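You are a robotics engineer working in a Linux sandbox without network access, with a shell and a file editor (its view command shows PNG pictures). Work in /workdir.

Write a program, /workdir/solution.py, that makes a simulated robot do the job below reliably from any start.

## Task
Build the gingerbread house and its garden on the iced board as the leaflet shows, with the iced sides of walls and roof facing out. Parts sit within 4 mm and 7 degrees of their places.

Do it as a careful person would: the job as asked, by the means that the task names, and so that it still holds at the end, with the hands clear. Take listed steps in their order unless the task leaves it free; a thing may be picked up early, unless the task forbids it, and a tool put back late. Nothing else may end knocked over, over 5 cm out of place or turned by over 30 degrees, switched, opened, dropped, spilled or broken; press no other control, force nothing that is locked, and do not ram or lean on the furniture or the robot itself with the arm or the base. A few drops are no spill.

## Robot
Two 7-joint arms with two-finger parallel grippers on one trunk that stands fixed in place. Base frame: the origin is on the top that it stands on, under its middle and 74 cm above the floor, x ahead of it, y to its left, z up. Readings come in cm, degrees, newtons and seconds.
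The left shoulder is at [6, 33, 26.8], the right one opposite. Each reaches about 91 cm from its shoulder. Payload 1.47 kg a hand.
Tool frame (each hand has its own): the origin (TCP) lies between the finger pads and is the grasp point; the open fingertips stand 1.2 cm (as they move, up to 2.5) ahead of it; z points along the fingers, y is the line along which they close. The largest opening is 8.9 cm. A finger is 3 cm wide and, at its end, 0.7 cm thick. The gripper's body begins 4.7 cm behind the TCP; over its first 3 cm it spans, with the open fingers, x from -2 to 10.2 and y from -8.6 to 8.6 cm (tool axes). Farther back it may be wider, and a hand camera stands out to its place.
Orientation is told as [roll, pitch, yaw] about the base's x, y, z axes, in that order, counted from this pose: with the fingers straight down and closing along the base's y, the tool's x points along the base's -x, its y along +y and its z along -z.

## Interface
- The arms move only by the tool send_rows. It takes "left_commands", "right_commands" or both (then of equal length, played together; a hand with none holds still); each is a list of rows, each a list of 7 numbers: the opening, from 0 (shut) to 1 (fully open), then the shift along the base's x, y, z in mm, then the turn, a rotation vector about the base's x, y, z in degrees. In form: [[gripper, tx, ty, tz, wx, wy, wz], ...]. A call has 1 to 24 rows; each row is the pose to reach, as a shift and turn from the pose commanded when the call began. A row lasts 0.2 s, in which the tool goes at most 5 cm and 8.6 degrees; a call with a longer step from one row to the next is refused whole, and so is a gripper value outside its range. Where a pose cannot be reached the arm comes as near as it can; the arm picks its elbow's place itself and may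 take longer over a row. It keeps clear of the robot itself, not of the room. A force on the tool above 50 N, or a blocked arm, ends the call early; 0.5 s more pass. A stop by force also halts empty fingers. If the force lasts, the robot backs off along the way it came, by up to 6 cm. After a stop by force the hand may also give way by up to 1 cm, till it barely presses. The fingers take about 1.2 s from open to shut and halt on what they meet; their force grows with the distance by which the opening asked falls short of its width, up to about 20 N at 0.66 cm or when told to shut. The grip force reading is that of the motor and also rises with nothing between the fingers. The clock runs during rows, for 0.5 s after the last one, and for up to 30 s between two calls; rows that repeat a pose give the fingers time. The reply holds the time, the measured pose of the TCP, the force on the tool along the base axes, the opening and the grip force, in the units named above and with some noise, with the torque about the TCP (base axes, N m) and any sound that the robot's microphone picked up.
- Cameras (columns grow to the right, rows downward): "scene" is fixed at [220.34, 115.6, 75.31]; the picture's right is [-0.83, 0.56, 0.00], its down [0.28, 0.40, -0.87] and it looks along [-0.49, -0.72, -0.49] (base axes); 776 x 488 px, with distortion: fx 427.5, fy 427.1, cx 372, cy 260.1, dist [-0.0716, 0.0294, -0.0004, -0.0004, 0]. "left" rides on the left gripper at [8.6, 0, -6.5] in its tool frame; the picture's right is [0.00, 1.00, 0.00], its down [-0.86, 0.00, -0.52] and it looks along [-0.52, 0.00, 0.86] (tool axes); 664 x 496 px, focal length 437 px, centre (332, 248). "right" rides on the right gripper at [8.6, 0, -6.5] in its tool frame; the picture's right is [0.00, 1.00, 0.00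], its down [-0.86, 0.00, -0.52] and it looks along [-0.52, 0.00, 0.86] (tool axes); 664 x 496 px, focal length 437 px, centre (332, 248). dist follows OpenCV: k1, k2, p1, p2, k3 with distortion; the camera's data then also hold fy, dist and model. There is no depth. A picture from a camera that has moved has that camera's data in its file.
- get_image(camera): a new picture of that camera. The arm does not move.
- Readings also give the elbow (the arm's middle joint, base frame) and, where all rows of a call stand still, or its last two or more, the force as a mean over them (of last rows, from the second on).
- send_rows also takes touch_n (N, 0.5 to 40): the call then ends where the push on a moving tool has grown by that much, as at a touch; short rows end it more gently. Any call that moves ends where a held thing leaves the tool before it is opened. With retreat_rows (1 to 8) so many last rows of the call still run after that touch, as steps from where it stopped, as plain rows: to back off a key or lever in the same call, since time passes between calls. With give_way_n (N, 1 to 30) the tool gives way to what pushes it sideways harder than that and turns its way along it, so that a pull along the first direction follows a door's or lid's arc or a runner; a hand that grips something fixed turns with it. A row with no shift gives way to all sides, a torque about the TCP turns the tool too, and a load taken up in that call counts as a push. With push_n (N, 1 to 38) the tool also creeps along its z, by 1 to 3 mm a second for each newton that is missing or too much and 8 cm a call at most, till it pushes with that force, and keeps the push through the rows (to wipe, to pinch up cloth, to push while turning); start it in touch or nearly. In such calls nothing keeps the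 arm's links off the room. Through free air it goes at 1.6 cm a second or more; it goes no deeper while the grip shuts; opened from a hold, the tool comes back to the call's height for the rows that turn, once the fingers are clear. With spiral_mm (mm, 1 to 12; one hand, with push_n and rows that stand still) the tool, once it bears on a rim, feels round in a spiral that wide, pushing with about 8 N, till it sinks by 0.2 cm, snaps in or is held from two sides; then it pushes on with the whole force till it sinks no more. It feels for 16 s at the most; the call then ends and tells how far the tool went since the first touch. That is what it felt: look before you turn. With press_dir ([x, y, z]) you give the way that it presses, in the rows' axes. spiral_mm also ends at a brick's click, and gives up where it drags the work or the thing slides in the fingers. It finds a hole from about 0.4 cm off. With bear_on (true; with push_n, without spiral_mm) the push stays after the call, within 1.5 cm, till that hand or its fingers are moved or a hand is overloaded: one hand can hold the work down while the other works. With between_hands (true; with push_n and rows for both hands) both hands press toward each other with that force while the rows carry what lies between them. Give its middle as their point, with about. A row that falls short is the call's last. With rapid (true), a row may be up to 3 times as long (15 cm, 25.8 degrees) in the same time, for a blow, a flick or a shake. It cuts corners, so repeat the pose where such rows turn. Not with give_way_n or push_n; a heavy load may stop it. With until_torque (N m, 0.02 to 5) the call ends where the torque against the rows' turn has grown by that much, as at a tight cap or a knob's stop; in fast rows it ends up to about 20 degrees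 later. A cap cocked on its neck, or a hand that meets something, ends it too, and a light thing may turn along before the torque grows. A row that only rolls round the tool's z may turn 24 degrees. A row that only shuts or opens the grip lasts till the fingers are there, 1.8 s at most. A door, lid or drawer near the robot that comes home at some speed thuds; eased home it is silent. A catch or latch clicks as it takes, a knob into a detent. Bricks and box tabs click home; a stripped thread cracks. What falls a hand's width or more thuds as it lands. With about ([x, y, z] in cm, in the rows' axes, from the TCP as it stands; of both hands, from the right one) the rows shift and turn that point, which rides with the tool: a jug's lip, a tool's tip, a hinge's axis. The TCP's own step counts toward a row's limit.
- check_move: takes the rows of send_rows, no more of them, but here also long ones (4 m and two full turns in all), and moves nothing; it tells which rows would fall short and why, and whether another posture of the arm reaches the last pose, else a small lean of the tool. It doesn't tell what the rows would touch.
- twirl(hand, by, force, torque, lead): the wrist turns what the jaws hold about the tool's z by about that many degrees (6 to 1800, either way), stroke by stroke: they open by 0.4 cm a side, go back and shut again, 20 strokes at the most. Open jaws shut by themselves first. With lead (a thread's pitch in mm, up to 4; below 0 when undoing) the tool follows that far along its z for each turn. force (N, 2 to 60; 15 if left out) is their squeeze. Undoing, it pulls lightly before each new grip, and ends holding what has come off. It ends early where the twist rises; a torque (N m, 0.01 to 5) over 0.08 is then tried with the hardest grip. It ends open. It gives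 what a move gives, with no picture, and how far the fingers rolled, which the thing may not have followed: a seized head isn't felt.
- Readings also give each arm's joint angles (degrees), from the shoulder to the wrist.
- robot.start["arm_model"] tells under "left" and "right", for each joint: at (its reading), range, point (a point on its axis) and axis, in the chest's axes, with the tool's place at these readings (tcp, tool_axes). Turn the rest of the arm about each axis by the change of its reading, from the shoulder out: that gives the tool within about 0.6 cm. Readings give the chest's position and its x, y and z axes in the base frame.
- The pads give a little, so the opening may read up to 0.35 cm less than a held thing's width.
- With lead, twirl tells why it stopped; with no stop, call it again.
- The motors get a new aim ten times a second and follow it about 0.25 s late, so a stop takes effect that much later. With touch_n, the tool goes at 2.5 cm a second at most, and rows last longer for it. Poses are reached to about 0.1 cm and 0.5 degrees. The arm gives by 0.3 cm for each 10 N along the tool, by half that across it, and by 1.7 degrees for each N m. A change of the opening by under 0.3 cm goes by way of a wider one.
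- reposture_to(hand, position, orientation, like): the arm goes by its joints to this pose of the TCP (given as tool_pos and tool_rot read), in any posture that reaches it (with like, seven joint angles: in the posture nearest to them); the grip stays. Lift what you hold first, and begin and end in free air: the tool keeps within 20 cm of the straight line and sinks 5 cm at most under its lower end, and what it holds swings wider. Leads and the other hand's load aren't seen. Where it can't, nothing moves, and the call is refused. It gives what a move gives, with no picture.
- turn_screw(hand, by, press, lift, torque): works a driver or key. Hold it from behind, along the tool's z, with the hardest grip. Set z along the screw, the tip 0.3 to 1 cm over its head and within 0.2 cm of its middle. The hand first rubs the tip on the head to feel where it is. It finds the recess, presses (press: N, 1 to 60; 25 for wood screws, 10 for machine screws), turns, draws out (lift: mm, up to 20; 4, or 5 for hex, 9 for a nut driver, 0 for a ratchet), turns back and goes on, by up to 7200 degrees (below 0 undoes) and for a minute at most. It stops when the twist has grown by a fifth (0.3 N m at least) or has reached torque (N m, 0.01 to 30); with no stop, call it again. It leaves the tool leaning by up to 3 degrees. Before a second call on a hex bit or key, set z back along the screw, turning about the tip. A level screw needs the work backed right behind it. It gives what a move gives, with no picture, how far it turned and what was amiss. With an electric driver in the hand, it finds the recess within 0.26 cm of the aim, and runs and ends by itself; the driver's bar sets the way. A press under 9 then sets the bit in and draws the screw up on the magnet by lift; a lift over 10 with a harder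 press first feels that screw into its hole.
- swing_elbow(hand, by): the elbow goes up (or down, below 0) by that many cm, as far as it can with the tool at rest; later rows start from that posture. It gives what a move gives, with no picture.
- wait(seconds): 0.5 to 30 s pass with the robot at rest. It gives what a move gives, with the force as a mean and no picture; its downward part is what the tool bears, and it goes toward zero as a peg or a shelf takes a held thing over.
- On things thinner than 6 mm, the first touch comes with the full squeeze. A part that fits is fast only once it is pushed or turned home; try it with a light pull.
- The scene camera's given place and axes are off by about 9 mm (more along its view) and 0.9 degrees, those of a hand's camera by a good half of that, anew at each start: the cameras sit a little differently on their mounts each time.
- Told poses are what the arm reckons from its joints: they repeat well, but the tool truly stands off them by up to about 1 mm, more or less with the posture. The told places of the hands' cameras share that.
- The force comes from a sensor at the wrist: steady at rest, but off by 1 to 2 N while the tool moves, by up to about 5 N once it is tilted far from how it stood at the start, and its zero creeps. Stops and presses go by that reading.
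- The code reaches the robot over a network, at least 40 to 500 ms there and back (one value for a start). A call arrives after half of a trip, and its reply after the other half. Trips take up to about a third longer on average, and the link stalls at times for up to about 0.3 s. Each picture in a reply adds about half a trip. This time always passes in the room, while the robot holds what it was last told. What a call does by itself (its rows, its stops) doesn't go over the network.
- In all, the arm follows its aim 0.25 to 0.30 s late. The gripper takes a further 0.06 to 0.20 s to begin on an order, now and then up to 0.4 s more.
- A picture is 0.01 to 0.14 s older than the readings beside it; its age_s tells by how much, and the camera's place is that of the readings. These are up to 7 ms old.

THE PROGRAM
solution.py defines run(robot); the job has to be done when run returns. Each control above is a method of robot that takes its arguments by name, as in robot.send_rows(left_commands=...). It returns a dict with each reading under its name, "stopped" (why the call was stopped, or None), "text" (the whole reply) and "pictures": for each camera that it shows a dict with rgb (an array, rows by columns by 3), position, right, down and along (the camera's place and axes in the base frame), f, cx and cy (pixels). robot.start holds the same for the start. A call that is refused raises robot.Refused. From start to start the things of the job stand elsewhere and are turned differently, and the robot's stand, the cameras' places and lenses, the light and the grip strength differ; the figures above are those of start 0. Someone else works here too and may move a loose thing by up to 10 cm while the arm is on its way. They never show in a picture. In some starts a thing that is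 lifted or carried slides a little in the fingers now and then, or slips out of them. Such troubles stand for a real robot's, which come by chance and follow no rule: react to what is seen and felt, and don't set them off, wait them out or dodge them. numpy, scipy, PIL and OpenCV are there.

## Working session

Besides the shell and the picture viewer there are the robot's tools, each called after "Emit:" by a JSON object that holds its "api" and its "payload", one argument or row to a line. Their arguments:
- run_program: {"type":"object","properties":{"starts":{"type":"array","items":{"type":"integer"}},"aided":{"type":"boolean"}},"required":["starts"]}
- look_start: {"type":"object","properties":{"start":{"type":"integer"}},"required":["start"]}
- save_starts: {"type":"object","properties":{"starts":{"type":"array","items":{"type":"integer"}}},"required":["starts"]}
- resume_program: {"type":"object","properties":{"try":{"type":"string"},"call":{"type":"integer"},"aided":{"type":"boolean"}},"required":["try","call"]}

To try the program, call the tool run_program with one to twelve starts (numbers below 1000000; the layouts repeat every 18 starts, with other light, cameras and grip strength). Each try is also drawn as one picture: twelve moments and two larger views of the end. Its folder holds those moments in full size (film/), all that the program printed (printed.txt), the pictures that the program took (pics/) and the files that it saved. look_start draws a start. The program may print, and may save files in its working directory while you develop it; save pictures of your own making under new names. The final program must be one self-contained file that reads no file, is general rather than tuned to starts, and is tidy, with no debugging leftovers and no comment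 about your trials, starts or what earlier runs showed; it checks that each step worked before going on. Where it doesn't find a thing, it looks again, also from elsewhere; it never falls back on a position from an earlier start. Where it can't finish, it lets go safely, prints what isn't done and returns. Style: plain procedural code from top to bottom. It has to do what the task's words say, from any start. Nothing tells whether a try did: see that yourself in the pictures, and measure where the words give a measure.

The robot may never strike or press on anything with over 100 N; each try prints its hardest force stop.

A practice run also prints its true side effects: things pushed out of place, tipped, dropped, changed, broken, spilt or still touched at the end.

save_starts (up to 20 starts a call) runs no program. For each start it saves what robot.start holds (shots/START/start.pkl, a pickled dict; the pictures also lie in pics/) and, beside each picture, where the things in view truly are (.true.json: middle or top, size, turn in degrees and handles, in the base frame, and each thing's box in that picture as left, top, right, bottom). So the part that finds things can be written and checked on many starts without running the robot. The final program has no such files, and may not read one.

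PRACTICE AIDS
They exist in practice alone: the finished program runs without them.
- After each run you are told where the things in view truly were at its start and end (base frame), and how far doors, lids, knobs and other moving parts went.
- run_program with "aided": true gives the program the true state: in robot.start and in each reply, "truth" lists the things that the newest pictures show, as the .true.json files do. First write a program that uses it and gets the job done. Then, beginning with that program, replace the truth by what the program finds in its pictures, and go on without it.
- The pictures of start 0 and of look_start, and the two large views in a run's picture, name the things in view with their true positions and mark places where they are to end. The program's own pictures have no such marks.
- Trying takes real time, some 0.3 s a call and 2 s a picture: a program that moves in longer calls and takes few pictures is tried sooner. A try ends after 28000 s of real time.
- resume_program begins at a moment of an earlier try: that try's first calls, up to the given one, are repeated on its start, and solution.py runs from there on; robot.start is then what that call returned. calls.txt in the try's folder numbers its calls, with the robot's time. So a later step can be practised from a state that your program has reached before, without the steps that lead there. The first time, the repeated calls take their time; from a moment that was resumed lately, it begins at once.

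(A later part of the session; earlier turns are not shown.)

```bash
cd /workdir && cat src/d_finding.py src/e_planning.py
```

```text
# ---------------------------------------------------------------- looking

SURVEY_SPOTS = [[(50, -42), (45, -10), (22, -8), (48, 15), (48, 46), (24, 52), (16, 12)],
                [(60, 55), (30, 32), (60, 20), (60, -15), (28, -28), (35, -55)]]
NOWHERE = shift(40, 30, -50)    # the record of a part that has not been found


def arms_by_nearness(job, spot):
    return sorted(job.arms, key=lambda arm: np.linalg.norm(arm.points[0, :2] - spot[:2]))


def look_at(job, arm, spot, distances, slants, worth=lambda eye: 0.0):
    """Takes a picture of a spot from a side that is worth it and easy to reach; None if there is none."""
    options = []
    for (rank, distance), slant, yaw in product(enumerate(distances), slants, range(0, 360, 20)):
        eye = turn(Z, yaw) @ turn(Y, 31 - slant) @ DOWN @ arm.mount
        eye[:3, 3] = spot - distance * eye[:3, 2]
        cost = rank + abs(slant - slants[0]) / 12 - worth(eye)
        options += [(cost + abs(roll) / 40, eye @ turn(Z, roll) @ inverse(arm.mount))
                    for roll in ((0, 60, -60) if slant > 40 else (0,))]
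    reachable = []
    for cost, tool in sorted(options, key=lambda option: option[0]):
        posture = best_posture(job, arm, tool, arm.posture) if len(reachable) < 12 else None
        if posture is not None and moving_clearance(job, arm, [posture]).min() > 1.6:
            effort = awkwardness(arm, posture)[0] / 2 + np.abs(posture - arm.posture).max() / 100
            reachable.append((cost + effort, posture))
    for _, posture in sorted(reachable, key=lambda option: option[0]):
        if travel(job, arm, posture):
            return take_picture(job, arm)
    return None


def look_alone(job, spot, *how):
    """The same with whichever arm can do it, while the other one keeps out of the way."""
    for arm in arms_by_nearness(job, spot):
        make_way_for(job, arm)
        view = look_at(job, arm, spot, *how)
        if view is not None:
            return view
    return None


def look_anew(job, views):
    return [take_picture(job, view.arm) for view in views]


def look_round(job, spots, slants=(0, 15, 31)):
    views = [look_alone(job, np.r_[spot, 0], (52,), slants) for spot in spots]
    return [view for view in views if view is not None]


def share_in_sight(job, eye, part, hands=()):
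    points = carry(where(part), part.shape.facets.points[::6])
    return 1 - hidden(eye, points, [*things_but(job, part), *hands]).mean()


def stands_in_deck(part):
    return getattr(part.base, "kind", None) in DECKS and part.local[2, 2] > 0.95 and part.local[2, 3] < DECK - 0.5


def in_slot(part):
    """Whether a flat part stands in a slot of a rack or of the board, which fixes its pose there."""
    return stands_in_deck(part) and part.shape.high[1] < 0.4


def fit_deck(job, views, deck, leeway=(0.3, 0.3, 0.08, 0.05, 0.05, 0.7), reaches=(8, 5, 3)):
    """Refines the record of the board or of a rack, and tells which share of its edges is in place."""
    riders = [part for part in things_on(job, deck) if in_slot(part) and deck.kind in PACKED]
    return fit(job, views, deck, leeway, reaches, riders).share


def align(job, view, deck):
    """Corrects where a view was taken from, so that it agrees with the record of the board or of a rack."""
    known = deck.local
    fit_deck(job, [view], deck)
    view.eye, deck.local = known @ inverse(deck.local) @ view.eye, known


def note_large_things(job, views, kinds):
    """Records those of the large things that the views show. True if they show all."""
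    for kind in kinds:
        pattern, least = PATTERNS[kind]
        score, frame = locate(views, pattern)
        if score > least and kind in job.large:
            job.large[kind].local = frame
        elif score > least:
            job.large[kind] = add_thing(job, kind, frame)
            if kind == "leaflet":
                add_thing(job, "room", np.eye(4), job.large[kind])
    for arm in job.arms if "leaflet" in job.large else []:
        arm.swing = free_swing(job, arm)
    return all(kind in job.large for kind in kinds)


def roll_and_look(job, arm, angles):
    return [take_picture(job, arm) for angle in angles if travel(job, arm, np.r_[arm.posture[:6], angle])]


def calibrate_over_board(job, arm, survey_views):
    make_way_for(job, arm)
    middle, views = middle_of(job.board) * (1, 1, 0), [view for view in survey_views if view.arm is arm]
    for drawn_in, height in product((0, 4, 8, 12), (19, 24)):
        spot = middle + height * Z + drawn_in * unit((arm.points[0] - middle) * (1, 1, 0))
        postures = [best_posture(job, arm, pose(spot) @ turn(Z, yaw) @ DOWN) for yaw in range(0, 360, 90)]
        postures = sorted((q for q in postures if q is not None), key=lambda q: q[6])
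        if postures and travel(job, arm, postures[0]):
            views += roll_and_look(job, arm, (-110, 0, 110))
            if calibrate(job, arm, views):
                return True
    return False


def survey(job):
    """Finds the leaflet, the board and the racks, and calibrates the cameras. Gives the views, or None."""
    views = []
    for arm in job.arms:
        glide(job, arm, shift(z=max(0, 35 - where(arm)[2, 3])) @ where(arm), step=4)
        eyes = {roll: tool_at(arm, np.r_[arm.posture[:6], roll]) @ arm.mount for roll in range(-160, 161, 20)}
        views += roll_and_look(job, arm, [max(eyes, key=lambda roll: point_of(inverse(eyes[roll]), 15 * X)[2])])
        glide(job, arm, shift(z=4) @ where(arm) @ turn(Y, -20))
        views.append(take_picture(job, arm))
    note_large_things(job, views, ["leaflet"])
    for spots in SURVEY_SPOTS:
        views += look_round(job, spots)
        if note_large_things(job, views, PATTERNS):
            break
    if not all(kind in job.large for kind in DECKS):
        return None
    job.board = job.large["board"]
    if not all(calibrate_over_board(job, arm, views) for arm in job.arms):
        return None
    for view in views:
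        view.eye = view.told @ view.arm.mount_error
    for kind, parts in PACKED.items():
        rack = job.large[kind]
        for part, *spot in parts:
            add_thing(job, part, pose(spot), rack)
        fit(job, views, rack, (1.5, 1.5, 0.02, 0.01, 0.01, 3), (14, 8, 5, 3), things_on(job, rack))
    add_thing(job, "clutter", where(job.large["house rack"]))
    for view in views:
        note_background(job, view)
    return views


# ---------------------------------------------------------------- finding loose parts

SIDES_UP = [np.eye(4), turn(X, 90), turn(X, -90), turn(Y, 90), turn(Y, -90), turn(X, 180)]


def ground(job, spot):
    """The height of the surface under a spot."""
    decks = [job.large[kind] for kind in DECKS]
    return DECK if clearance(np.array([[spot[0], spot[1], DECK / 2, 0]]), decks, table=False) < 0 else 0.0


def resting(form, spot, attitude, height):
    """The pose of a shape that rests in this attitude at a height, with its middle over a spot."""
    lowest = carry(attitude, form.corners)[:, 2].min()
    return pose(np.r_[spot[:2] - point_of(attitude, form.middle)[:2], height - lowest]) @ attitude


def sightings(job, views, part):
    """Where the views show something like the part that nothing else accounts for: scores and poses."""
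    form, found = part.shape, []
    colour = "stripes" if part.kind == "cane" else form.pieces[0].colour
    heights = [np.ptp(carry(side, form.corners)[:, 2]) for side in SIDES_UP]
    attitudes = [turn(Z, yaw) @ side for side, height in zip(SIDES_UP, heights) if height < 1.8 * min(heights)
                 for yaw in range(0, 360, 15)]
    offsets = pose(np.r_[[(0, 0, 0)], ring(1.3, count=6), ring(2.6, count=12)], np.tile(np.eye(3), (19, 1, 1)))
    for view in views:
        maps = evidence(job, [view], part)
        mask = np.uint8((colour_map(view, colour) > 0.6) & (morph(np.abs(maps[0][2]), cv2.MORPH_ERODE, 5) > 0))
        _, _, stats, middles = cv2.connectedComponentsWithStats(morph(mask, cv2.MORPH_CLOSE, 15))
        for blob in np.argsort(-stats[1:, cv2.CC_STAT_AREA])[:8] + 1:
            height = ground(job, on_plane(view, middles[blob], 2))
            spot = on_plane(view, middles[blob], 1 + height)
            if stats[blob, cv2.CC_STAT_AREA] >= 10 and -5 < spot[0] < 85 and abs(spot[1]) < 90:
                level = np.array([resting(form, spot, attitude, height) for attitude in attitudes])
                guesses = (offsets[:, None] @ level).reshape(-1, 4, 4)
                found += search(maps, form, guesses, (0.6, 0.6, 0.2, 3, 3, 10), keep=2)[:1]
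    return sorted((entry for entry in found if entry[0] > 0.25), key=lambda entry: -entry[0])


def pin_down(job, views, part):
    """Finds the full pose of a part in views from different sides, near its record. True if it is there."""
    if len(views) < 2:
        return False
    form, maps, rough = part.shape, evidence(job, views, part), middle_of(part)
    tumbles = np.c_[np.zeros((500, 3)), Rotation.random(500, random_state=0).as_rotvec(degrees=True)]
    starts = [where(part)]
    for view in views:
        for _, frame in sightings(job, [view], part):
            ray = point_of(frame, form.middle) - view.eye[:3, 3]
            if np.linalg.norm(point_of(frame, form.middle) - rough) < 4:
                at_depths = np.array([pose(ray * rise / ray[2]) @ frame for rise in np.arange(-2.4, 2.5, 0.3)])
                starts.append(at_depths[np.argmax(likeness(maps, form, at_depths))])
    tumbled = np.concatenate([nudged(start, tumbles, form.middle) for start in starts[:4]])
    results = []
    for _, frame in (search(maps, form, starts, (0.3, 0.3, 0.3, 5, 5, 5), keep=2)
                     + search(maps, form, tumbled, (0.7, 0.7, 0.7, 15, 15, 15), keep=8)[:3]):
        note_pose(part, frame, part.base)
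        agreeing = fit(job, views, part, (0.4, 0.4, 0.4, 8, 8, 8), (6, 4, 3, 3)).share
        results.append((agreeing, likeness(maps, form, where(part)[None])[0], where(part)))
    agreeing, alike, frame = max(results, key=lambda result: result[0] * result[1])
    note_pose(part, frame, part.base)
    (fit_in_hole if hole_under(job, part) else settle)(job, views, part)
    return agreeing > 0.55 and alike > (0.24 if part.kind == "chimney" else 0.33)


def level_attitudes(part):
    """The attitudes near its record in which a part can rest on a level surface. A gumdrop's ends look much alike."""
    axes = where(part)[:3, :3]
    if "gumdrop" in part.kind:
        return [turn(Z, angle_about(Z, Y, axes[:, 2])) @ side for side in SIDES_UP[:3]]
    up = axes @ np.round(axes[2] * 0.6)
    if up[2] < 0.95:
        return []
    return [turn(unit(np.cross(up, Z)), np.degrees(np.arccos(min(up[2], 1)))) @ pose(axes=axes)]


def hole_under(job, part):
    """The deck in which a cane stands and the bottom of its hole, or None."""
    for kind, holes in CANE_HOLES.items():
        for foot in carry(where(job.large[kind]), [(x, y, SLOT_FLOOR) for x, y, _ in holes]):
            if part.kind == "cane" and where(part)[2, 2] > 0.95 and np.linalg.norm(where(part)[:3, 3] - foot) < 1.3:
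                return job.large[kind], foot
    return None


def fit_in_hole(job, views, cane):
    """Finds which way a cane leans in its hole, and tells how well the views agree."""
    (deck, foot), results = hole_under(job, cane), []
    upright = pose(foot) @ turn(Z, angle_about(Z, X, where(cane)[:3, 0]))
    for lean in np.r_[[(0, 0, 0)], ring(5.5, count=6)]:
        note_pose(cane, nudged(upright, np.r_[0, 0, 0, lean], Z), deck)
        results.append((fit(job, views, cane, (0.05, 0.05, 0.02, 2, 2, 3), (8, 5, 3), pivot=Z), cane.local))
    seen, cane.local = max(results, key=lambda result: result[0].count)
    return seen


def settle(job, views, part):
    """Makes the record of a part exactly level, unless the views agree clearly better with a tilt."""
    frame, middle, form, results = where(part), middle_of(part), part.shape, []
    tilted = agreement(job, views, [part], 2.5)
    for attitude in level_attitudes(part):
        levels = [resting(form, middle, attitude, height) for height in (0, DECK)]
        note_pose(part, min(levels, key=lambda level: apart(frame, level, form.middle)[0]), part.base)
        fit(job, views, part, (0.3, 0.3, 0.01, 0.05, 0.05, 5), (6, 4, 3))
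        results.append((agreement(job, views, [part], 1.2).share, where(part)))
    if results:
        note_pose(part, max(results, key=lambda result: result[0])[1], part.base)
        nearly = close_to(frame, where(part), 0.3, 5, form.middle) or frame[2, 2] < -0.9
        if not nearly and agreement(job, views, [part], 2.5).count < 0.88 * tilted.count:
            note_pose(part, frame, part.base)


def look_closely(job, thing, distances=(25, 33, 42)):
    """Views of a thing from two sides, as far as they can be had."""
    views = []

    def worth(eye):
        spread = min([np.linalg.norm(eye[:3, 2] - view.eye[:3, 2]) for view in views] + [0.7])
        return 8 * share_in_sight(job, eye, thing) + 12 * spread

    for _ in range(2):
        views += filter(None, [look_alone(job, middle_of(thing), distances, (25, 12, 38), worth)])
    return views


def find(job, part, views):
    """Finds a loose part in the views or, failing that, by looking round again. True if it is found."""
    for spots in [[]] + SURVEY_SPOTS:
        views, tried = look_round(job, spots, (22, 10, 31)) if spots else views, []
        note_pose(part, NOWHERE, None)
        for _, frame in sightings(job, views, part):
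            if len(tried) < 4 and not any(close_to(frame, other, 3, 180, part.shape.middle) for other in tried):
                tried.append(frame)
                note_pose(part, frame, None)
                if pin_down(job, look_closely(job, part), part):
                    return True
    note_pose(part, NOWHERE, None)
    return False


def find_deck_again(job, deck):
    """Looks for the board or a rack round about its record, in case it was moved."""
    views = look_round(job, [middle_of(deck)[:2] + (0, aside) for aside in (-7, 7)])
    if fit_deck(job, views, deck) < 0.4 and note_large_things(job, views, [deck.kind]):
        fit_deck(job, views, deck, (1.5, 1.5, 0.02, 0.01, 0.01, 3), (14, 8, 5, 3))


def find_again(job, part):
    """Looks for a part whose record is in doubt: where it was, then round about. True if it is found."""
    if part.local is NOWHERE:
        return find(job, part, [])
    if getattr(part.base, "kind", None) in DECKS:
        find_deck_again(job, part.base)
    spot, views = middle_of(part), look_closely(job, part)
    if in_slot(part) and agreement(job, views, [part], 4).share > 0.5:
        return True
    note_pose(part, where(part), None)
    return pin_down(job, views, part) or find(job, part, look_round(job, [spot[:2]]))
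# ---------------------------------------------------------------- planning a move

def either_way(frame, ways=2):
    return [frame @ turn(Z, yaw) for yaw in range(0, 360, 360 // ways)]


def place(name, kind, poses, lift=1.2, let_go=None, base="board"):
    """The poses that are right at a place, and those in which a part may be let go. A stopover has no name."""
    return SimpleNamespace(name=name, kind=kind, poses=poses, let_go=let_go or poses, lift=lift, base=base)


def roof_place(name, side):
    """The roof's lower edge rests in the gables' hooks; the ridge stays raised where a finger needs room."""
    seated = shift(0, 3.6, 11.8) @ turn(Z, 90 * side) @ turn(X, PITCH - 90) @ shift(0, -0.35, -7.75)
    raised_by = [seated @ shift(0, 0.35, 0.7 * np.sin(np.radians(angle))) @ turn(X, angle) @ shift(0, -0.35)
                 for angle in (1, 13)]
    return place(name, "roof", [seated], 1.2, raised_by)


def leaflet_steps():
    sides = (("left", -1), ("right", 1))
    return [
        place("gable with the window", "back gable", [shift(0, 7.75, SLOT_FLOOR) @ turn(Z, 180)]),
        *[place(f"{name} wall", "wall", [shift(4.65 * side, 3.6, SLOT_FLOOR) @ turn(Z, 90 * side)])
          for name, side in sides],
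        place("gable with the doorway", "front gable", [shift(0, -0.55, SLOT_FLOOR)]),
        place("door", "door", either_way(shift(1.8, -2.7, SLOT_FLOOR) @ turn(Z, 90))),
        *[roof_place(f"{name} roof", side) for name, side in sides],
        place("chimney", "chimney", either_way(shift(0, 3.6, 11.58))),
        *[place(f"{name} tree foot", "tree foot", either_way(shift(9.5 * side, -4.4, SLOT_FLOOR)))
          for name, side in sides],
        *[place(f"{name} tree tip", "tree tip", either_way(shift(9.5 * side, -4.4, 1.85) @ turn(Z, 90)), 4.75)
          for name, side in sides],
        *[place(f"{name} candy cane", "cane", [shift(10.2 * side, 5.6, SLOT_FLOOR) @ turn(Z, 90 - 90 * side)])
          for name, side in sides],
        *[place(f"gumdrop {k + 1}", colour + " gumdrop", either_way(shift(3.6 * k - 5.4, -7.7, SLOT_FLOOR), 6))
          for k, colour in enumerate(("orange", "purple", "purple", "orange"))],
    ]


def holds(closing, width, points, leans, depths, cost=0.0, ahead=-Z):
    """Ways to hold a part: the tool's pose in the part's frame, the width between the fingers and a cost.

    The fingers close along an axis, lean about it from pointing ahead, and reach past a point by a depth.
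    Earlier entries of the lists are the better ones.
    """
    result = []
    for (a, point), (b, lean), (c, depth) in product(enumerate(points), enumerate(leans), enumerate(depths)):
        for angle, flip in product({lean, -lean}, (1, -1)):
            along = spin(closing, angle) @ ahead
            axes = np.transpose([np.cross(flip * closing, along), flip * closing, along])
            result.append(SimpleNamespace(tool=pose(point + (depth - fingertip(width)) * along, axes), width=width,
                                          cost=cost + 0.5 * (a + b + c)))
    return result


def hook_holds():
    """A cane by the flat of its hook, across the hook, or end to end."""
    result = holds(Y, 0.96, [(0.7, 0, 7.0)], UPRIGHT, [1.6]) + holds(X, 2.98, [(1.03, 0, 6.2)], [90], [0.38], 1.0)
    for slant, width in ((12, 8.1), (3, 8.0), (21, 8.0)):
        across, _, along = spin(Y, slant).T
        result += holds(along, width, [(0.49, 0, 4.04) + x * across for x in (0, 0.7, -0.7)], [90], [0.38], 1.5, across)
    return result


@lru_cache(maxsize=None)
def shaft_holds(roll):
    """A cane across its shaft with the fingers' ends or corners, closing at an angle to the plane of its hook."""
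    result = []
    for lean, heights, cost in ((90, (4.2, 3.2, 2.1, 1.0), 0), (75, (4.2, 3.2), 0.2), (60, (3.8, 2.6), 0.6),
                                (45, (3.2, 2.0), 1.0)):
        depth = (0.38 - 1.5 * np.cos(np.radians(lean))) / np.sin(np.radians(lean))
        result += holds(spin(Z, roll) @ X, 0.96, [(0, 0, z) for z in heights], [lean], [depth], cost)
    return result


def gumdrop_holds():
    """From its tip, at a slant at which the fingers clear the ground whether it lies or stands, or from its side."""
    slants = ((0, 2.0, 0.6, 0), (45, 0.9, -0.5, 2), (30, 0.1, -1.2, 2), (60, 1.46, -0.06, 2))
    result = [hold for closing, (lean, height, depth, cost) in product(ring(1, count=12)[:6], slants)
              for hold in holds(closing, 1.8, [(0, 0, height)], [lean], [depth], cost)]
    return (result + holds(X, 1.8, [(0, 0, z) for z in (1.3, 0.5, 2.1)], [90], [0.5], 2)
            + [hold for side in (Y, -Y) for hold in holds(Z, 2.9, [(x, 0, 1.45) for x in (0, 0.9, -0.9)],
                                                          [0], [0.6], 3, side)])


UPRIGHT = (0, 15, 30)
HOLDS = {
    "back gable": holds(Y, 0.7, [(0, 0, 10)], UPRIGHT, [2.0]),
    "front gable": holds(Y, 0.7, [(0, 0, 10)], UPRIGHT, [2.0]),
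    "wall": holds(Y, 0.7, [(0, 0, 5.2)], UPRIGHT, [1.8]),
    "roof": holds(Y, 0.7, [(0, 0, 7.0)], UPRIGHT, [2.0, 1.3]),
    "door": holds(Y, 0.7, [(x, 0, 4.2) for x in (0, 0.6, -0.6)], UPRIGHT, [1.1]),
    "tree foot": holds(Y, 0.6, [(0, 0, 4.0)], UPRIGHT, [1.5]),
    "tree tip": holds(Y, 0.6, [(2.05, 0, 3.2), (-2.05, 0, 3.2)], [0], [1.5]),
    "chimney": holds(Y, 2.56, [(0, 0, 3.2)], (0, 20, 40, 60, 80), [1.2, 0.5])
    + holds(X, 3.76, [(0, 0, 3.2)], (0, 20, 40, 60, 80), [1.2, 0.5], 0.3)
    + holds(X, 3.6, [(0, 0, 1.5)], (120, 135), [0.4, 0], 3),
    "cane": hook_holds(),
}
HOLDS["purple gumdrop"] = HOLDS["orange gumdrop"] = gumdrop_holds()


def backed_off(tool, distance):
    return tool @ shift(z=-distance)


def room_for_hand(job, part, tool, width):
    """How wide the fingers can open round a part, and the room that the hand has there, open or shut."""
    def room_at(gap, tools):
        balls = carry_balls(np.array(tools), hand_balls(round(gap, 1)))
        if (balls[:, 2] - balls[:, 3]).min() < 0.03:
            return -1.0
        return clearance(balls, things_but(job, part), table=False, enough=0.6)

    shut = room_at(width, [tool])
    for extra in (1.4, 0.9, 0.5):
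        gap = min(width + extra, FULL_GAP)
        room = min(shut, room_at(gap, [tool, backed_off(tool, 2.5)])) if shut > -0.2 else shut
        if room >= min(shut, 0.2):
            break
    return gap, room


def reach(job, arm, tools, near):
    """Postures in which an arm goes straight through the poses, or None."""
    postures = [best_posture(job, arm, tools[0], near, with_other=False)]
    for tool in tools[1:]:
        options = postures_for(arm, tool)
        if postures[-1] is None or not len(options):
            return None
        changes = np.abs(options - postures[-1]).max(1)
        postures.append(options[np.argmin(changes)])
        if changes.min() > 30 or arm_clearance(job, arm, postures[-1:], []) < 0.7:
            return None
    return postures


def hover_height(job, part, target, least):
    """How far above its target a part hangs clear of everything."""
    for height in np.arange(least + 1, 13):
        if clearance(part_balls(part, shift(z=height) @ target), things_but(job, part)) > 0.9:
            break
    return height


def ways_to_take(job, part):
    """The holds that a part offers where it is, each with the fingers' opening and the room round them."""
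    if in_hand(part):
        return [(SimpleNamespace(tool=inverse(part.local), width=part.base.held_width, cost=0.0), None, 0.6)]
    offered, up = HOLDS[part.kind], where(part)[2, :3]
    if part.kind == "cane":
        offered = offered + shaft_holds(0 if up[2] > 0.9 else round(angle_about(Z, Y, up) / 15) * 15 % 180)
    ways = [(hold, *room_for_hand(job, part, where(part) @ hold.tool, hold.width))
            for hold in offered if (where(part) @ hold.tool)[2, 2] < -0.3]
    return [way for way in ways if way[2] > 0.03]


def plan_move(job, part, spot):
    """The best way for one hand to take a part and bring it to a place, or None."""
    base, options = where(job.large[spot.base]), []
    strays = [thing for thing in things_but(job, part) if thing.kind in HOLDS and not (thing.place and spot.name)]
    targets = [(frame, hover_height(job, part, base @ frame, spot.lift)) for frame in spot.let_go
               if clearance(part_balls(part, base @ frame), strays, table=False) > 0.2]
    for (hold, gap, room), (target, hover) in product(ways_to_take(job, part), targets):
        release, room_there = room_for_hand(job, part, base @ target @ hold.tool, hold.width)
        cost = (hold.cost + 2 * sum(hold is failed for failed in part.failed_holds) + 3 * (1.2 - room - room_there)
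                + min(apart(target, one)[1] for one in spot.poses) / 5)
        if room_there > 0.03:
            options.append(dict(cost=cost, hold=hold, gap=gap, release=release, target=target, hover=hover))
    best, arms = None, [part.base] if in_hand(part) else job.arms
    for option, arm in product(sorted(options, key=lambda option: option["cost"]), arms):
        if best is not None and option["cost"] + 1 > best.total:
            break
        taking, placing = where(part) @ option["hold"].tool, base @ option["target"] @ option["hold"].tool
        first = [arm.posture] * 2 if in_hand(part) else reach(job, arm, [backed_off(taking, 6), taking], arm.posture)
        last = first and reach(job, arm, [shift(z=option["hover"] + 3) @ placing, placing], first[0])
        if last:
            total = option["cost"] + awkwardness(arm, [first[1], last[1]]).sum() / 2
            if best is None or total < best.total:
                best = SimpleNamespace(**option, total=total, arm=arm, part=part, spot=spot, first=first, last=last)
    return best


def stands(part):
    """Places where a part can stand upright for a new grip."""
    if part.kind == "cane":
        return [place(None, part.kind, either_way(shift(x, y, SLOT_FLOOR), 12), base=deck)
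                for deck, holes in CANE_HOLES.items() for x, y, _ in holes]
    slots = [(rack, spot) for rack, parts in PACKED.items() for kind, *spot in parts if kind == part.kind]
    return [place(None, part.kind, either_way(pose(spot), 8 if spot[2] == DECK else 2), DECK - spot[2], base=rack)
            for rack, spot in slots or FREE_SPOTS]


def lay_bys(part):
    """Places on the racks where a part can lie for a new grip."""
    lying = [shift(z=part.shape.high[1]) @ turn(X, side) @ pose(-part.shape.middle) for side in (90, -90)]
    return [place(None, part.kind, [way @ side for way in either_way(pose(spot), 8) for side in lying], 0, base=rack)
            for rack, spot in FREE_SPOTS]


def resting_places(part):
    return lay_bys(part) if part.kind == "cane" else stands(part)


def first_move(job, part, spots):
    return next(filter(None, (plan_move(job, part, spot) for spot in spots)), None)


def leading_to(job, part, spots, goals):
    """The places, cut down to those poses from which the part can go on to one of the goals."""
    for spot in spots:
        known, poses = (part.base, part.local), []
        for frame in spot.poses:
            part.base, part.local = job.large[spot.base], frame
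            poses += [frame] * bool(first_move(job, part, goals))
        part.base, part.local = known
        if poses:
            yield place(spot.name, spot.kind, poses, spot.lift, base=spot.base)


def plan_way(job, part, goals):
    """The first move of a way to one of the goals, with up to two changes of grip; None if there is none."""
    move = first_move(job, part, goals)
    if move is None:
        upright = list(leading_to(job, part, stands(part), goals))
        move = first_move(job, part, upright) or first_move(job, part, leading_to(job, part, lay_bys(part), upright))
    return move
```

```bash
cd /workdir && cat src/f_handling.py src/g_job.py; cat dev/debug.py; cat dev/sum.sh; cat dev/chk.py
```

```text
# ---------------------------------------------------------------- taking a part

def steady_squeeze(job, arm):
    readings = [arm.squeeze]
    for _ in range(2):
        pause(job)
        readings.append(arm.squeeze)
    return np.mean(readings)


def holding(job, arm):
    return arm.gap > arm.held_width - 0.35 and (arm.squeeze > 1.0 or steady_squeeze(job, arm) > 0.5)


def closings(kind, width):
    """For each go at gripping: how far the opening asked falls short of the part, and what squeeze is enough."""
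    feelers = [(-0.16, np.inf), (-0.08, np.inf)]
    if kind == "cane":
        return [(0.45, 3.0)] * 2
    if width < 0.65:
        return feelers + list(zip(np.linspace(0.01, 0.025, 36), np.linspace(1.9, 0.3, 36).clip(1.1)))
    if width < 1.3:
        return feelers + list(zip(np.linspace(0.06, 0.09, 10), np.linspace(2.2, 1.3, 10)))
    return [(0.18, 2.5), (0.22, 2.5), (0.26, 1.5)]


def grip(job, move):
    """Closes the fingers just enough to hold a part. True if they hold it.

    Where one finger meets a thin part well before the other, the gripper may give its full squeeze,
    which breaks a cookie. So it closes in several goes, and gives way to each push from the side.
    """
    arm, part, hold = move.arm, move.part, move.hold
    tool, centred = where(part) @ hold.tool, not in_slot(part)
    most = np.inf if part.kind == "cane" else 10
    for k, (short_by, enough) in enumerate(closings(part.kind, hold.width)):
        if not centred:
            line_up(job, arm, tool, point_of(inverse(hold.tool), 1.5 * Z), [tool[:3, 1]])
            pause(job)
        untouched = arm.force
        set_gap(job, arm, hold.width - short_by)
        push = (arm.force - untouched) @ tool[:3, 1]
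        centred = abs(push) < 0.9 or not in_slot(part)
        if not centred:
            tool = tool @ shift(y=0.05 * np.sign(push))
        elif enough - 0.6 < arm.squeeze < most and enough < steady_squeeze(job, arm) < most:
            return abs(arm.gap - hold.width) < 0.3
        set_gap(job, arm, max(move.gap - 0.07 * (k % 5), hold.width + 0.5))
    return False


def still_there(job, view, part):
    """Refines the record of a part from a view just above it. False if it is no longer there."""
    if part.base is not None:
        fit_deck(job, [view], part.base)
    if in_slot(part):
        seen = agreement(job, [view], [part], 4)
        return seen.share > 0.4 or seen.sought < 15
    before = where(part)
    if hole_under(job, part):
        seen = fit_in_hole(job, [view], part)
    else:
        seen = fit(job, [view], part, (0.3, 0.3, 0.005, 0.02, 0.02, 5 * ("gumdrop" not in part.kind)), (10, 6, 4, 3))
    return seen.share > 0.45 and close_to(before, where(part), 0.6, 12, part.shape.middle)


def reach_round(job, move):
    """Brings the open fingers down round a part, looking on the way that it is still there."""
    arm, part, hold = move.arm, move.part, move.hold
    glide(job, arm, backed_off(where(part) @ hold.tool, 6), gap=move.gap + 2, rest=1)
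    if not still_there(job, take_picture(job, arm), part):
        return False
    tool = where(part) @ hold.tool
    glide(job, arm, backed_off(tool, 5), gap=move.gap, rest=1)
    if glide(job, arm, backed_off(tool, 0.6), step=0.35, touch_n=4):
        glide(job, arm, tool, step=0.12, touch_n=3)
    if not close_to(where(arm), tool, 0.25, 2):
        return False
    if stands_in_deck(part):
        return True
    seen = agreement(job, [take_picture(job, arm)], [part], 4)
    return seen.share > 0.18 or seen.sought < 15


def take(job, move):
    """Picks up a part and lifts it clear. True if the hand then holds it."""
    arm, part, hold = move.arm, move.part, move.hold
    make_way_for(job, arm, move.first + move.last)
    if not travel(job, arm, move.first[0]):
        return False
    if not (reach_round(job, move) and grip(job, move)):
        set_gap(job, arm, max(arm.asked_gap, move.gap))
        glide(job, arm, tool_at(arm, move.first[0]))
        part.lost = True
        return False
    planned, pads = inverse(hold.tool), hold.tool[:3, 3]
    way_out = where(part)[:3, 2] if where(part)[2, 2] > 0.95 else Z
    offset = difference(planned, inverse(where(arm)) @ where(part), pads)
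    part.base, part.local, part.place = arm, nudged(planned, offset * (1, 0, 1, 0, 1, 0), pads), None
    arm.held_width = hold.width
    glide(job, arm, *(pose(height * way_out) @ where(arm) for height in (0.7, 1.5, 6)), step=1.2)
    return True


# ---------------------------------------------------------------- placing a part

def watch(job, move):
    """Brings the other hand's camera to where it sees the held part from its flat side."""
    arm, part = move.arm, move.part
    hand = SimpleNamespace(shape=hand_shape(round(arm.gap, 1)), base=arm, local=np.eye(4))

    def worth(eye):
        facing = abs(eye[:3, 2] @ where(arm)[:3, 1])
        return 16 * min(share_in_sight(job, eye, part, [hand]), 0.3) + 12 * min(facing, 0.8)

    arm.bound_for = move.last
    view = look_at(job, other_arm(job, arm), middle_of(part) - 3 * Z, (29, 23, 38, 48), (55, 45, 65), worth)
    arm.bound_for = []
    return view


def measure_hold(job, views, part):
    """Finds how a part sits in the fingers. It is taken to have slid only where that fits clearly better."""
    axes, known, pads = where(part.base)[:3, :3], where(part), point_of(inverse(part.local), Z)
    plain = fit(job, views, part, (0.12, 0.04 * (part.kind == "cane"), 0.05, 0, 0.7, 0), (6, 4, 3), axes=axes)
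    best, least, leeway = part.local, plain.count + 6, np.array([0.4, 0, 0.4, 0, 6, 0])
    for start in (known, search(evidence(job, views, part), part.shape, [known], 2 * leeway, axes)[0][1]):
        note_pose(part, start, part.base)
        result = fit(job, views, part, leeway * (0.4, 0, 0.4, 0, 1, 0), (10, 6, 4, 3), axes=axes, pivot=pads)
        if result.count > least and result.share > max(plain.share + 0.1, 0.5):
            best, least = part.local, result.count + 3
    part.local = best


def aim(job, move, views):
    """Measures the place and how the part sits in the fingers. Gives the tool's pose at the place."""
    base = job.large[move.spot.base]
    fit_deck(job, views[:1], base)
    for view in views[1:]:
        align(job, view, base)
    measure_hold(job, views, move.part)
    return where(base) @ move.target @ inverse(move.part.local)


def next_try(tool, held, missed):
    """Where the place most likely is, given the measured pose of the tool and those at which the part met the rim."""
    offsets = np.array(list(product(np.linspace(-0.3, 0.3, 31), repeat=2)))
    chance = (1 + (offsets ** 2).sum(1) / 0.11 ** 2) ** -2
    for miss in missed:
        chance *= 1 - 0.8 * np.exp(-((offsets - difference(tool, miss, held[:3, 3])[:2]) ** 2).sum(1) / 0.055 ** 2)
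    return shift(*offsets[np.argmax(chance)]) @ tool


def meets_side(job, arm):
    """Whether the held part meets the side of a hole when it is moved a little across."""
    here = where(arm)
    met = not glide(job, arm, here @ shift(y=0.4), step=0.06, touch_n=1.2)
    glide(job, arm, here)
    return met


def push_home(job, move, tool):
    """Lowers the part into its place until it bears. True if it went in, False if it met the rim.

    A cane's rounded end finds the hole if it is pushed again.
    """
    arm, lift, rounded = move.arm, move.spot.lift, move.part.kind == "cane"
    glide(job, arm, shift(z=move.hover) @ tool)
    if not glide(job, arm, shift(z=lift + 0.5) @ tool, step=0.4, touch_n=3):
        return False
    line_up(job, arm, shift(z=lift + 0.25) @ tool, move.part.local[:3, 3], [X, Y])
    for force in (1.2, 2.0, 3.0) + (3.0,) * rounded:
        glide(job, arm, at_height(where(arm), tool[2, 3] - 0.15), step=0.1, touch_n=force)
        to_go = where(arm)[2, 3] - tool[2, 3]
        if to_go < 0.2 or (to_go > lift - 0.35 and (force > 2.5 or not rounded)):
            break
    return to_go < 0.3 or (rounded and to_go < lift - 0.45 and meets_side(job, arm))


def insert(job, move, views):
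    """Fits the held part into its place, measuring anew from above after each miss. True once it is in."""
    arm, part, above, doubted, missed = move.arm, move.part, where(move.arm), None, []
    for _ in range(18):
        tool, held = aim(job, move, views), part.local
        if room_for_hand(job, part, tool, move.hold.width)[1] < -0.15:
            return False
        if not push_home(job, move, next_try(tool, held, missed)):
            missed.append(where(arm))
        elif holding(job, arm):
            seen = aim(job, move, look_anew(job, views)) if doubted is None else doubted
            part.local, doubted = held, tool
            if close_to(seen @ held, tool @ held, 0.35, 5, part.shape.middle):
                return True
        glide(job, arm, at_height(where(arm), tool[2, 3] + move.hover), above, step=1.2)
        if not holding(job, arm):
            return False
        views = look_anew(job, views)
    return False


def put(job, move):
    """Carries the held part to its place, fits it and lets go. True if it went home."""
    arm, part, home = move.arm, move.part, False
    make_way_for(job, arm, move.last)
    if holding(job, arm) and travel(job, arm, move.last[0]) and holding(job, arm):
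        views = [view for view in (watch(job, move), take_picture(job, arm))[::-1] if view is not None]
        home = insert(job, move, views)
    if home:
        set_gap(job, arm, move.release)
        part.base = job.large[move.spot.base]
        part.local = min(move.spot.poses, key=lambda frame: sum(apart(frame, move.target)))
        glide(job, arm, backed_off(where(arm), 2.5), step=0.3)
        glide(job, arm, backed_off(where(arm), 5))
        move.views = look_anew(job, views)
    elif not holding(job, arm):
        note_pose(part, resting(part.shape, middle_of(part), turn(X, 90), 0), None)
        part.lost = True
    make_way_for(job, arm)
    return home
# ---------------------------------------------------------------- the job

def carry_out(job, move):
    done = (in_hand(move.part) or take(job, move)) and put(job, move)
    if not done:
        move.part.failed_holds.append(move.hold)
    return done


def at_place(job, part, spot):
    """Whether the record of a part lies within the task's limits of a place."""
    local = inverse(where(job.board)) @ where(part)
    if part.kind == "cane":
        turned = angle_about(Z, local[:3, 0], spot.poses[0][:3, 0])
        return close_to(local, spot.poses[0], 0.4, 12, Z) and abs(turned) < 7     # its hole bounds the lean
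    if "gumdrop" in part.kind:
        return close_to(local, spot.poses[0], 0.4, 180, part.shape.middle) and local[2, 2] > np.cos(np.radians(7))
    return any(close_to(local, frame, 0.4, 7, part.shape.middle) for frame in spot.poses)


def seen_at(job, part, spot, views):
    known = part.local
    for view in views:
        align(job, view, job.board)
    if hole_under(job, part):
        seen = fit_in_hole(job, views, part)
    else:
        seen = fit(job, views, part, (0.1, 0.1, 0.1, 1.5, 1.5, 2))
    right = seen.share > 0.4 and at_place(job, part, spot)
    part.local = known
    return right


def sits_right(job, part, spot, views):
    """Checks in the views that a part sits at its place; in doubt, it takes a closer look."""
    known, right = part.local, seen_at(job, part, spot, views)
    if not right:
        views = look_closely(job, part) or views
        right = seen_at(job, part, spot, views)
    if not right:
        present = likeness(evidence(job, views, part), part.shape, where(part)[None])[0] > -0.05
        found = pin_down(job, views, part)
        right = at_place(job, part, spot) if found else present
        part.lost = not (found or present)
    if right:
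        part.local, part.place = known, spot
    else:
        note_pose(part, where(part), None)
        part.place = None
    return right


def next_move(job, parts, goals):
    """The next move toward bringing one of the parts to one of the goals, or None."""
    for part in parts:
        part.lost = part.lost and not find_again(job, part)
        if part.lost:
            return None
    parts = [part for part in parts if in_hand(part)] or [part for part in parts if not in_slot(part)] or parts
    return next(filter(None, (plan(job, part, goals) for plan in (first_move, plan_way) for part in parts)), None)


def fill(job, spot):
    """Does one step of the leaflet. True once the part is seen to sit at its place."""
    parts = [part for part in job.things if part.kind == spot.kind and part.place is None]
    goals, stuck = [spot], False
    for _ in range(16):
        move = next_move(job, parts, goals)
        if move is None and stuck:
            break
        goals, stuck = [spot], move is None
        if stuck:
            for part in [] if any(map(in_hand, parts)) else parts:
                clear_round(job, part)
                part.lost = True
        elif carry_out(job, move):
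            if move.spot is spot and sits_right(job, move.part, spot, move.views):
                return True
        elif in_hand(move.part):
            goals = resting_places(move.part)
    return False


def filled(job, spot):
    return any(thing.place is spot for thing in job.things)


def set_aside(job, part, in_the_way):
    """Takes a loose part to a rack, if it is in the way."""
    for _ in range(6):
        move = (in_hand(part) or in_the_way(part)) and next_move(job, [part], resting_places(part))
        if not move or carry_out(job, move):
            return


def on_board(job, part):
    return (np.abs(carry(inverse(where(job.board)) @ where(part), part.shape.corners)) < (12.5, 9.5, 15)).all(1).any()


def clear_round(job, part):
    """Sets aside the loose parts that lie close to this one."""
    for other in things_but(job, part):
        if other.kind in HOLDS and other.base is None:
            set_aside(job, other, lambda one: clearance(part_balls(part, where(part)), [one], table=False) < 2.5)


def inspect(job):
    """Looks over the finished work, and takes each part that has left its place off the list."""
    views = look_closely(job, job.board, (40, 48))
    for view in views:
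        align(job, view, job.board)
    for part in things_on(job, job.board):
        seen = agreement(job, views, [part], 4)
        if seen.sought >= 30 and seen.share < 0.3:
            sits_right(job, part, part.place, views)


def build(job, steps):
    views = survey(job) or survey(job)
    if views is None:
        return
    loose = [add_thing(job, kind, NOWHERE) for kind in ("chimney", "cane", "cane")]
    for part in loose:
        part.lost = not find(job, part, views)
    for part in loose:
        set_aside(job, part, lambda one: on_board(job, one))
    for _ in range(2):
        if not all(filled(job, spot) or fill(job, spot) for spot in steps):
            return
        inspect(job)
        if all(filled(job, spot) for spot in steps):
            return


def set_down(job, part):
    """Leaves a held part on a rack."""
    arm, move = part.base, first_move(job, part, lay_bys(part) + stands(part))
    if move is None or not put(job, move):
        glide(job, arm, at_height(where(arm), 2.5), step=0.3, touch_n=2)
        set_gap(job, arm, arm.held_width + 0.9)
        glide(job, arm, backed_off(where(arm), 7), step=0.5)


def run(robot):
    job = SimpleNamespace(robot=robot, arms=[load_arm(robot.start, hand) for hand in ("left", "right")],
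                          things=[], large={})
    note_readings(job, robot.start)
    add_thing(job, "trunk", np.eye(4))
    steps = leaflet_steps()
    build(job, steps)
    for part in filter(in_hand, job.things):
        set_down(job, part)
    for arm in job.arms:
        park(job, arm)
    left = [spot.name for spot in steps if not filled(job, spot)]
    print("Not done: " + ", ".join(left) if left else "The house and its garden are built.")


# ======== debug add-on
import pickle, time, traceback, sys
np.set_printoptions(precision=2, suppress=True, linewidth=200)
DBG = SimpleNamespace(job=None, t=0, truth=None, log=[], out=[], t0=time.time(), n=0, skip=False, failed=[], legs=[], cpu=0)
NAMES = {'back gable':'gable with window','front gable':'gable with doorway','wall':'side wall cookie','roof':'roof cookie','door':'red door cookie','chimney':'chimney cookie','tree foot':'tree cookie with a foot','tree tip':'tree cookie with a tip','cane':'candy cane','board':'iced board','purple gumdrop':'gumdrop','orange gumdrop':'gumdrop'}
def say(*a):
    DBG.out.append(f"[{DBG.n} {DBG.t:.0f}s/{time.time()-DBG.t0:.0f} p{len(DBG.log)-1}] " + ' '.join(f'{x:.2f}' if isinstance(x, (float, np.floating)) else str(x) for x in a))
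def off(thing):
    T = [t for t in DBG.truth or [] if t['name'] == NAMES.get(thing.kind)]
    if not T: return ''
    t = min(T, key=lambda t: np.linalg.norm(t['centre'] - middle_of(thing)))
    return f"true-est {np.array(t['centre']) - middle_of(thing)} " + f"y{t['yaw']:.0f} t{t['tilt']}"
def state(job):
    idx = lambda b: None if b is None else b.hand if hasattr(b, 'hand') else [k for k, t in enumerate(job.things) if t is b][0]
    return dict(things=[(t.kind, t.local.copy(), idx(t.base), t.place and t.place.name, t.lost) for t in job.things], arms=[dict(vars(a)) for a in job.arms])
def wrap(name, show):
    f = globals()[name]
    def g(*a, **k):
        t = time.process_time(); r = f(*a, **k); t = time.process_time() - t
        m = show(r, *a, **k)
        if m is not None: say(name, *m, *([f'cpu {t:.1f}'] if t > 1 else []))
        return r
    globals()[name] = g
_fit = fit
def fit(job, views, thing, *a, **k):
    s = where(thing); r = _fit(job, views, thing, *a, **k); who = sys._getframe(1).f_code.co_name
    if who not in ('calibrate', 'pin_down', 'measure_hold', 'fit_in_hole'): say('  fit', who, thing.kind, [v.k for v in views], f'{r.count:.0f}/{r.sought}', difference(s, where(thing), thing.shape.middle), off(thing))
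    return r
_tp = take_picture
def take_picture(job, arm):
    v = _tp(job, arm); v.k = len(DBG.log); DBG.job = job
    p = dict(DBG.pic); p['rgb'] = cv2.imencode('.jpg', p['rgb'][..., ::-1], [cv2.IMWRITE_JPEG_QUALITY, 97, cv2.IMWRITE_JPEG_SAMPLING_FACTOR, cv2.IMWRITE_JPEG_SAMPLING_FACTOR_444])[1]
    DBG.log.append(dict(name=sys._getframe(1).f_code.co_name, hand=arm.hand, pic=p, truth=DBG.truth, state=state(job), n=DBG.n))
    return v
wrap('locate', lambda r, views, p, near=None: None if near is not None else (r[0], r[1][:2, 3], angle_about(Z, X, r[1][:3, 0])))
wrap('calibrate', lambda r, job, arm, v: (arm.hand, r, difference(np.eye(4), arm.mount_error), off(job.board)))
wrap('travel', lambda r, job, arm, q: None if r else ('FAILED', arm.hand, arm.posture, q))
wrap('look_at', lambda r, job, arm, spot, *a: None if r else ('NO VIEW', arm.hand, spot))
wrap('pin_down', lambda r, job, v, p: (p.kind, r, middle_of(p), where(p)[2, :3], off(p)))
wrap('next_move', lambda m, job, p, s, *a: ('=====', s[0].name, *((m.spot.name or m.spot.base + str(m.spot.lift), m.arm.hand, 'w', m.hold.width, m.hold.cost, m.cost, m.total, 'gap', m.gap, m.release, 'hover', m.hover) if m else ['NONE'])))
wrap('take', lambda r, job, m: (r, m.arm.squeeze, off(m.part)))
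wrap('push_home', lambda r, job, m, tool: (r, difference(tool @ m.part.local, where(m.part))[:3]))
wrap('sits_right', lambda r, job, p, s, v: (r, off(p)))
wrap('still_there', lambda r, job, v, p: None if r else (r, off(p)))
wrap('reach_round', lambda r, job, m: None if r else (r, off(m.part)))
wrap('find', lambda r, job, p, v: (p.kind, 'LOST') if not r else None)
wrap('find_again', lambda r, job, p: (p.kind, r, off(p)))
wrap('line_up', lambda r, job, a, t, p, w: (w @ difference(t, where(a), p)[:3] * 100,))
wrap('fit_in_hole', lambda r, job, v, p: ([x.k for x in v], f'{r.count:.0f}/{r.sought}', where(p)[2, :2] * 57.3, angle_about(Z, X, where(p)[:3, 0]), off(p)))
wrap('meets_side', lambda r, job, a: (r,))
wrap('inspect', lambda r, job: ())
wrap('holding', lambda r, job, a: None if r else (r, a.gap, a.squeeze))
_ag = agreement
def agreement(job, views, things, *a):
    r = _ag(job, views, things, *a); who = sys._getframe(1).f_code.co_name
    if who != 'fit': say('  agree', who, things[0].kind, [v.k for v in views], f'{r.count:.0f}/{r.sought}')
    return r
_grip = grip
def grip(job, move):
    n = DBG.n; DBG.goes = []; r = _grip(job, move); arm = move.arm; say('  grip', r, 'calls', DBG.n - n, arm.gap, arm.asked_gap, arm.squeeze, '|', *DBG.goes); return r
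_sg = set_gap
def set_gap(job, arm, gap):
    f, closing = arm.force, gap < arm.asked_gap; _sg(job, arm, gap); p = (arm.force - f) @ where(arm)[:3, 1]
    if closing and sys._getframe(1).f_code.co_name == 'grip': DBG.goes.append(f'{arm.squeeze:.0f}' + (f'({p:+.1f})' if abs(p) > .4 else '') + (' recentred' if abs(p) > .9 and gap < .9 and gap > .55 else '') + (' LATCH' if arm.squeeze > 9 and arm.gap < .9 else ''))
_mh = measure_hold
def measure_hold(job, views, part):
    s = part.local; r = _mh(job, views, part); r = [_ag(job, [v], [part]) for v in views]; say('  hold', [v.k for v in views], *[f'{x.count:.0f}/{x.sought}' for x in r], difference(s, part.local)[[0, 2, 4]], off(part)); return r
_fill = fill
def fill(job, spot):
    if DBG.skip and spot.kind in ('roof', 'chimney') or spot.name in DBG.failed: return True
    r = _fill(job, spot); say('FILL', spot.name, r)
    if not r: print('FAILED', spot.name); DBG.skip = True; DBG.failed.append(spot.name)
    return True
wrap('put', lambda r, job, m: (r, off(m.part)))
_run = run
def run(robot):
    def spy(name):
        f = getattr(robot, name)
        def g(**k):
            DBG.n += 1
            if name == 'reposture_to' and DBG.job: DBG.legs.append(dict(n=DBG.n, k=len(DBG.log) - 1, hand=k['hand'], like=k['like'], q=[a.posture for a in DBG.job.arms], gap=[a.gap for a in DBG.job.arms], t0=DBG.t + min(time.process_time() - DBG.cpu, 30), end=None))
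            try: r = f(**k)
            except robot.Refused as e: say('REFUSED', name, str(e)[:150]); raise
            DBG.t = r.get('time_s', DBG.t + min(time.process_time() - DBG.cpu, 30)); DBG.cpu = time.process_time(); T = r.get('truth')
            if T: DBG.truth = T['things'] if isinstance(T, dict) else T
            if name == 'get_image': DBG.pic = r['pictures'][k['camera']]
            h = k.get('hand') or ('left' if 'left_commands' in k else 'right')
            extra = [l for l in r['text'].split('\n') if 'sound' in l.lower() or 'heard' in l.lower() or 'leant' in l]
            if r.get('stopped') or extra: say('    stop', name, h, r.get(h + '_tool_pos'), r.get(h + '_wrist_force'), r.get(h + '_finger_gap'), r.get(h + '_grasp_force'), str(r.get('stopped')).split(';')[0].replace('the force on the tool changed by as much as was asked', 'touch')[:140], extra or '')
            if name == 'reposture_to':
                if DBG.job: DBG.legs[-1].update(end=r[h + '_joint angles'], t1=DBG.t, stopped=r.get('stopped'))
                dq = np.abs(np.array(r[h + '_joint angles']) - k['like']).max()
                if dq > 15: say('    posture off', h, dq)
            return r
        setattr(robot, name, g)
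    for n in ('send_rows', 'reposture_to', 'get_image', 'wait'): spy(n)
    try: _run(robot)
    except Exception: say(traceback.format_exc()); print(traceback.format_exc()[-600:])
    say('END'); print(DBG.out[-1])
    open('log.txt', 'w').write('\n'.join(DBG.out) + '\n')
    pickle.dump(dict(legs=DBG.legs, log=DBG.log, end=DBG.job and state(DBG.job)), open('log.pkl', 'wb'))
#!/bin/bash
# sum.sh RUN.. : one line per step with its troubles
for r in "$@"; do echo "== $r"; python3 - $r <<'Q'
import sys,re,collections
c=collections.Counter();out=[]
for l in open(f'/workdir/runs/{sys.argv[1]}/log.txt'):
    for key,pat in dict(miss='push_home False',moves='=====',none='NONE',gone='still_there False',reach='reach_round False',nogrip='grip False',slip='holding False|left the tool',nopin='pin_down .* False',lost='LOST',travel='travel FAILED',refused='REFUSED',noview='NO VIEW',unput='put False',wrong='sits_right False',blocked='blocked',thud='thud',crash='crash',trace='Traceback',recentre='recentred',LATCH='LATCH',off='posture off',leant='leant',side='meets_side',FORCE='passed its limit').items():
        if re.search(pat,l): c[key]+=1
    m=re.search(r'^\[(\d+).*FILL (.*) (True|False)',l)
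    if m:
        if c['moves']==1: del c['moves']
        if c or m[3]=='False': out.append(f"{m[2]}@{m[1]}{'' if m[3]=='True' else ' FAILED'}: "+' '.join(f'{k}{v}' for k,v in c.items()))
        c.clear()
if c: out.append('end: '+' '.join(f'{k}{v}' for k,v in c.items()))
print(' | '.join(out))
Q
done
# chk.py RUNPREFIX : true end poses against the places (aided runs)
exec(open('dev/off.py').read())
N={'back gable':'gable with window','front gable':'gable with doorway','wall':'side wall cookie','roof':'roof cookie','door':'red door cookie','chimney':'chimney cookie','tree foot':'tree cookie with a foot','tree tip':'tree cookie with a tip','cane':'candy cane','purple gumdrop':'gumdrop','orange gumdrop':'gumdrop'}
for f in sorted(glob.glob(f'runs/{sys.argv[1]}*/log.pkl')):
    D=pickle.load(open(f,'rb'));T=[t for l in D['log'][::-1] for t in l['truth'] or []]
    b=[t for t in T if t['name']=='iced board'][0];B=shift(*b['centre'][:2])@turn(Z,b['yaw']);o=[]
    for s in leaflet_steps():
        P=B@s.poses[0];m=point_of(P,SHAPES[s.kind].middle)
        t=next((t for t in T if t['name']==N[s.kind] and np.linalg.norm(t['centre']-m)<1.5),None)
        if t is None: o.append(s.name+' MISSING');continue
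        dy=(t['yaw']-yaw(P)+180)%360-180;dy=0 if 'gum' in s.kind else (dy+90)%180-90 if len(s.poses)>1 else dy
        o.append(f"{s.kind[:2]}{np.linalg.norm(t['centre']-m)*10:.1f}/{abs(dy):.0f}/{abs(t['tilt']-(50 if s.kind=='roof' else 0))}")
    print(f[5:16],*o)
```

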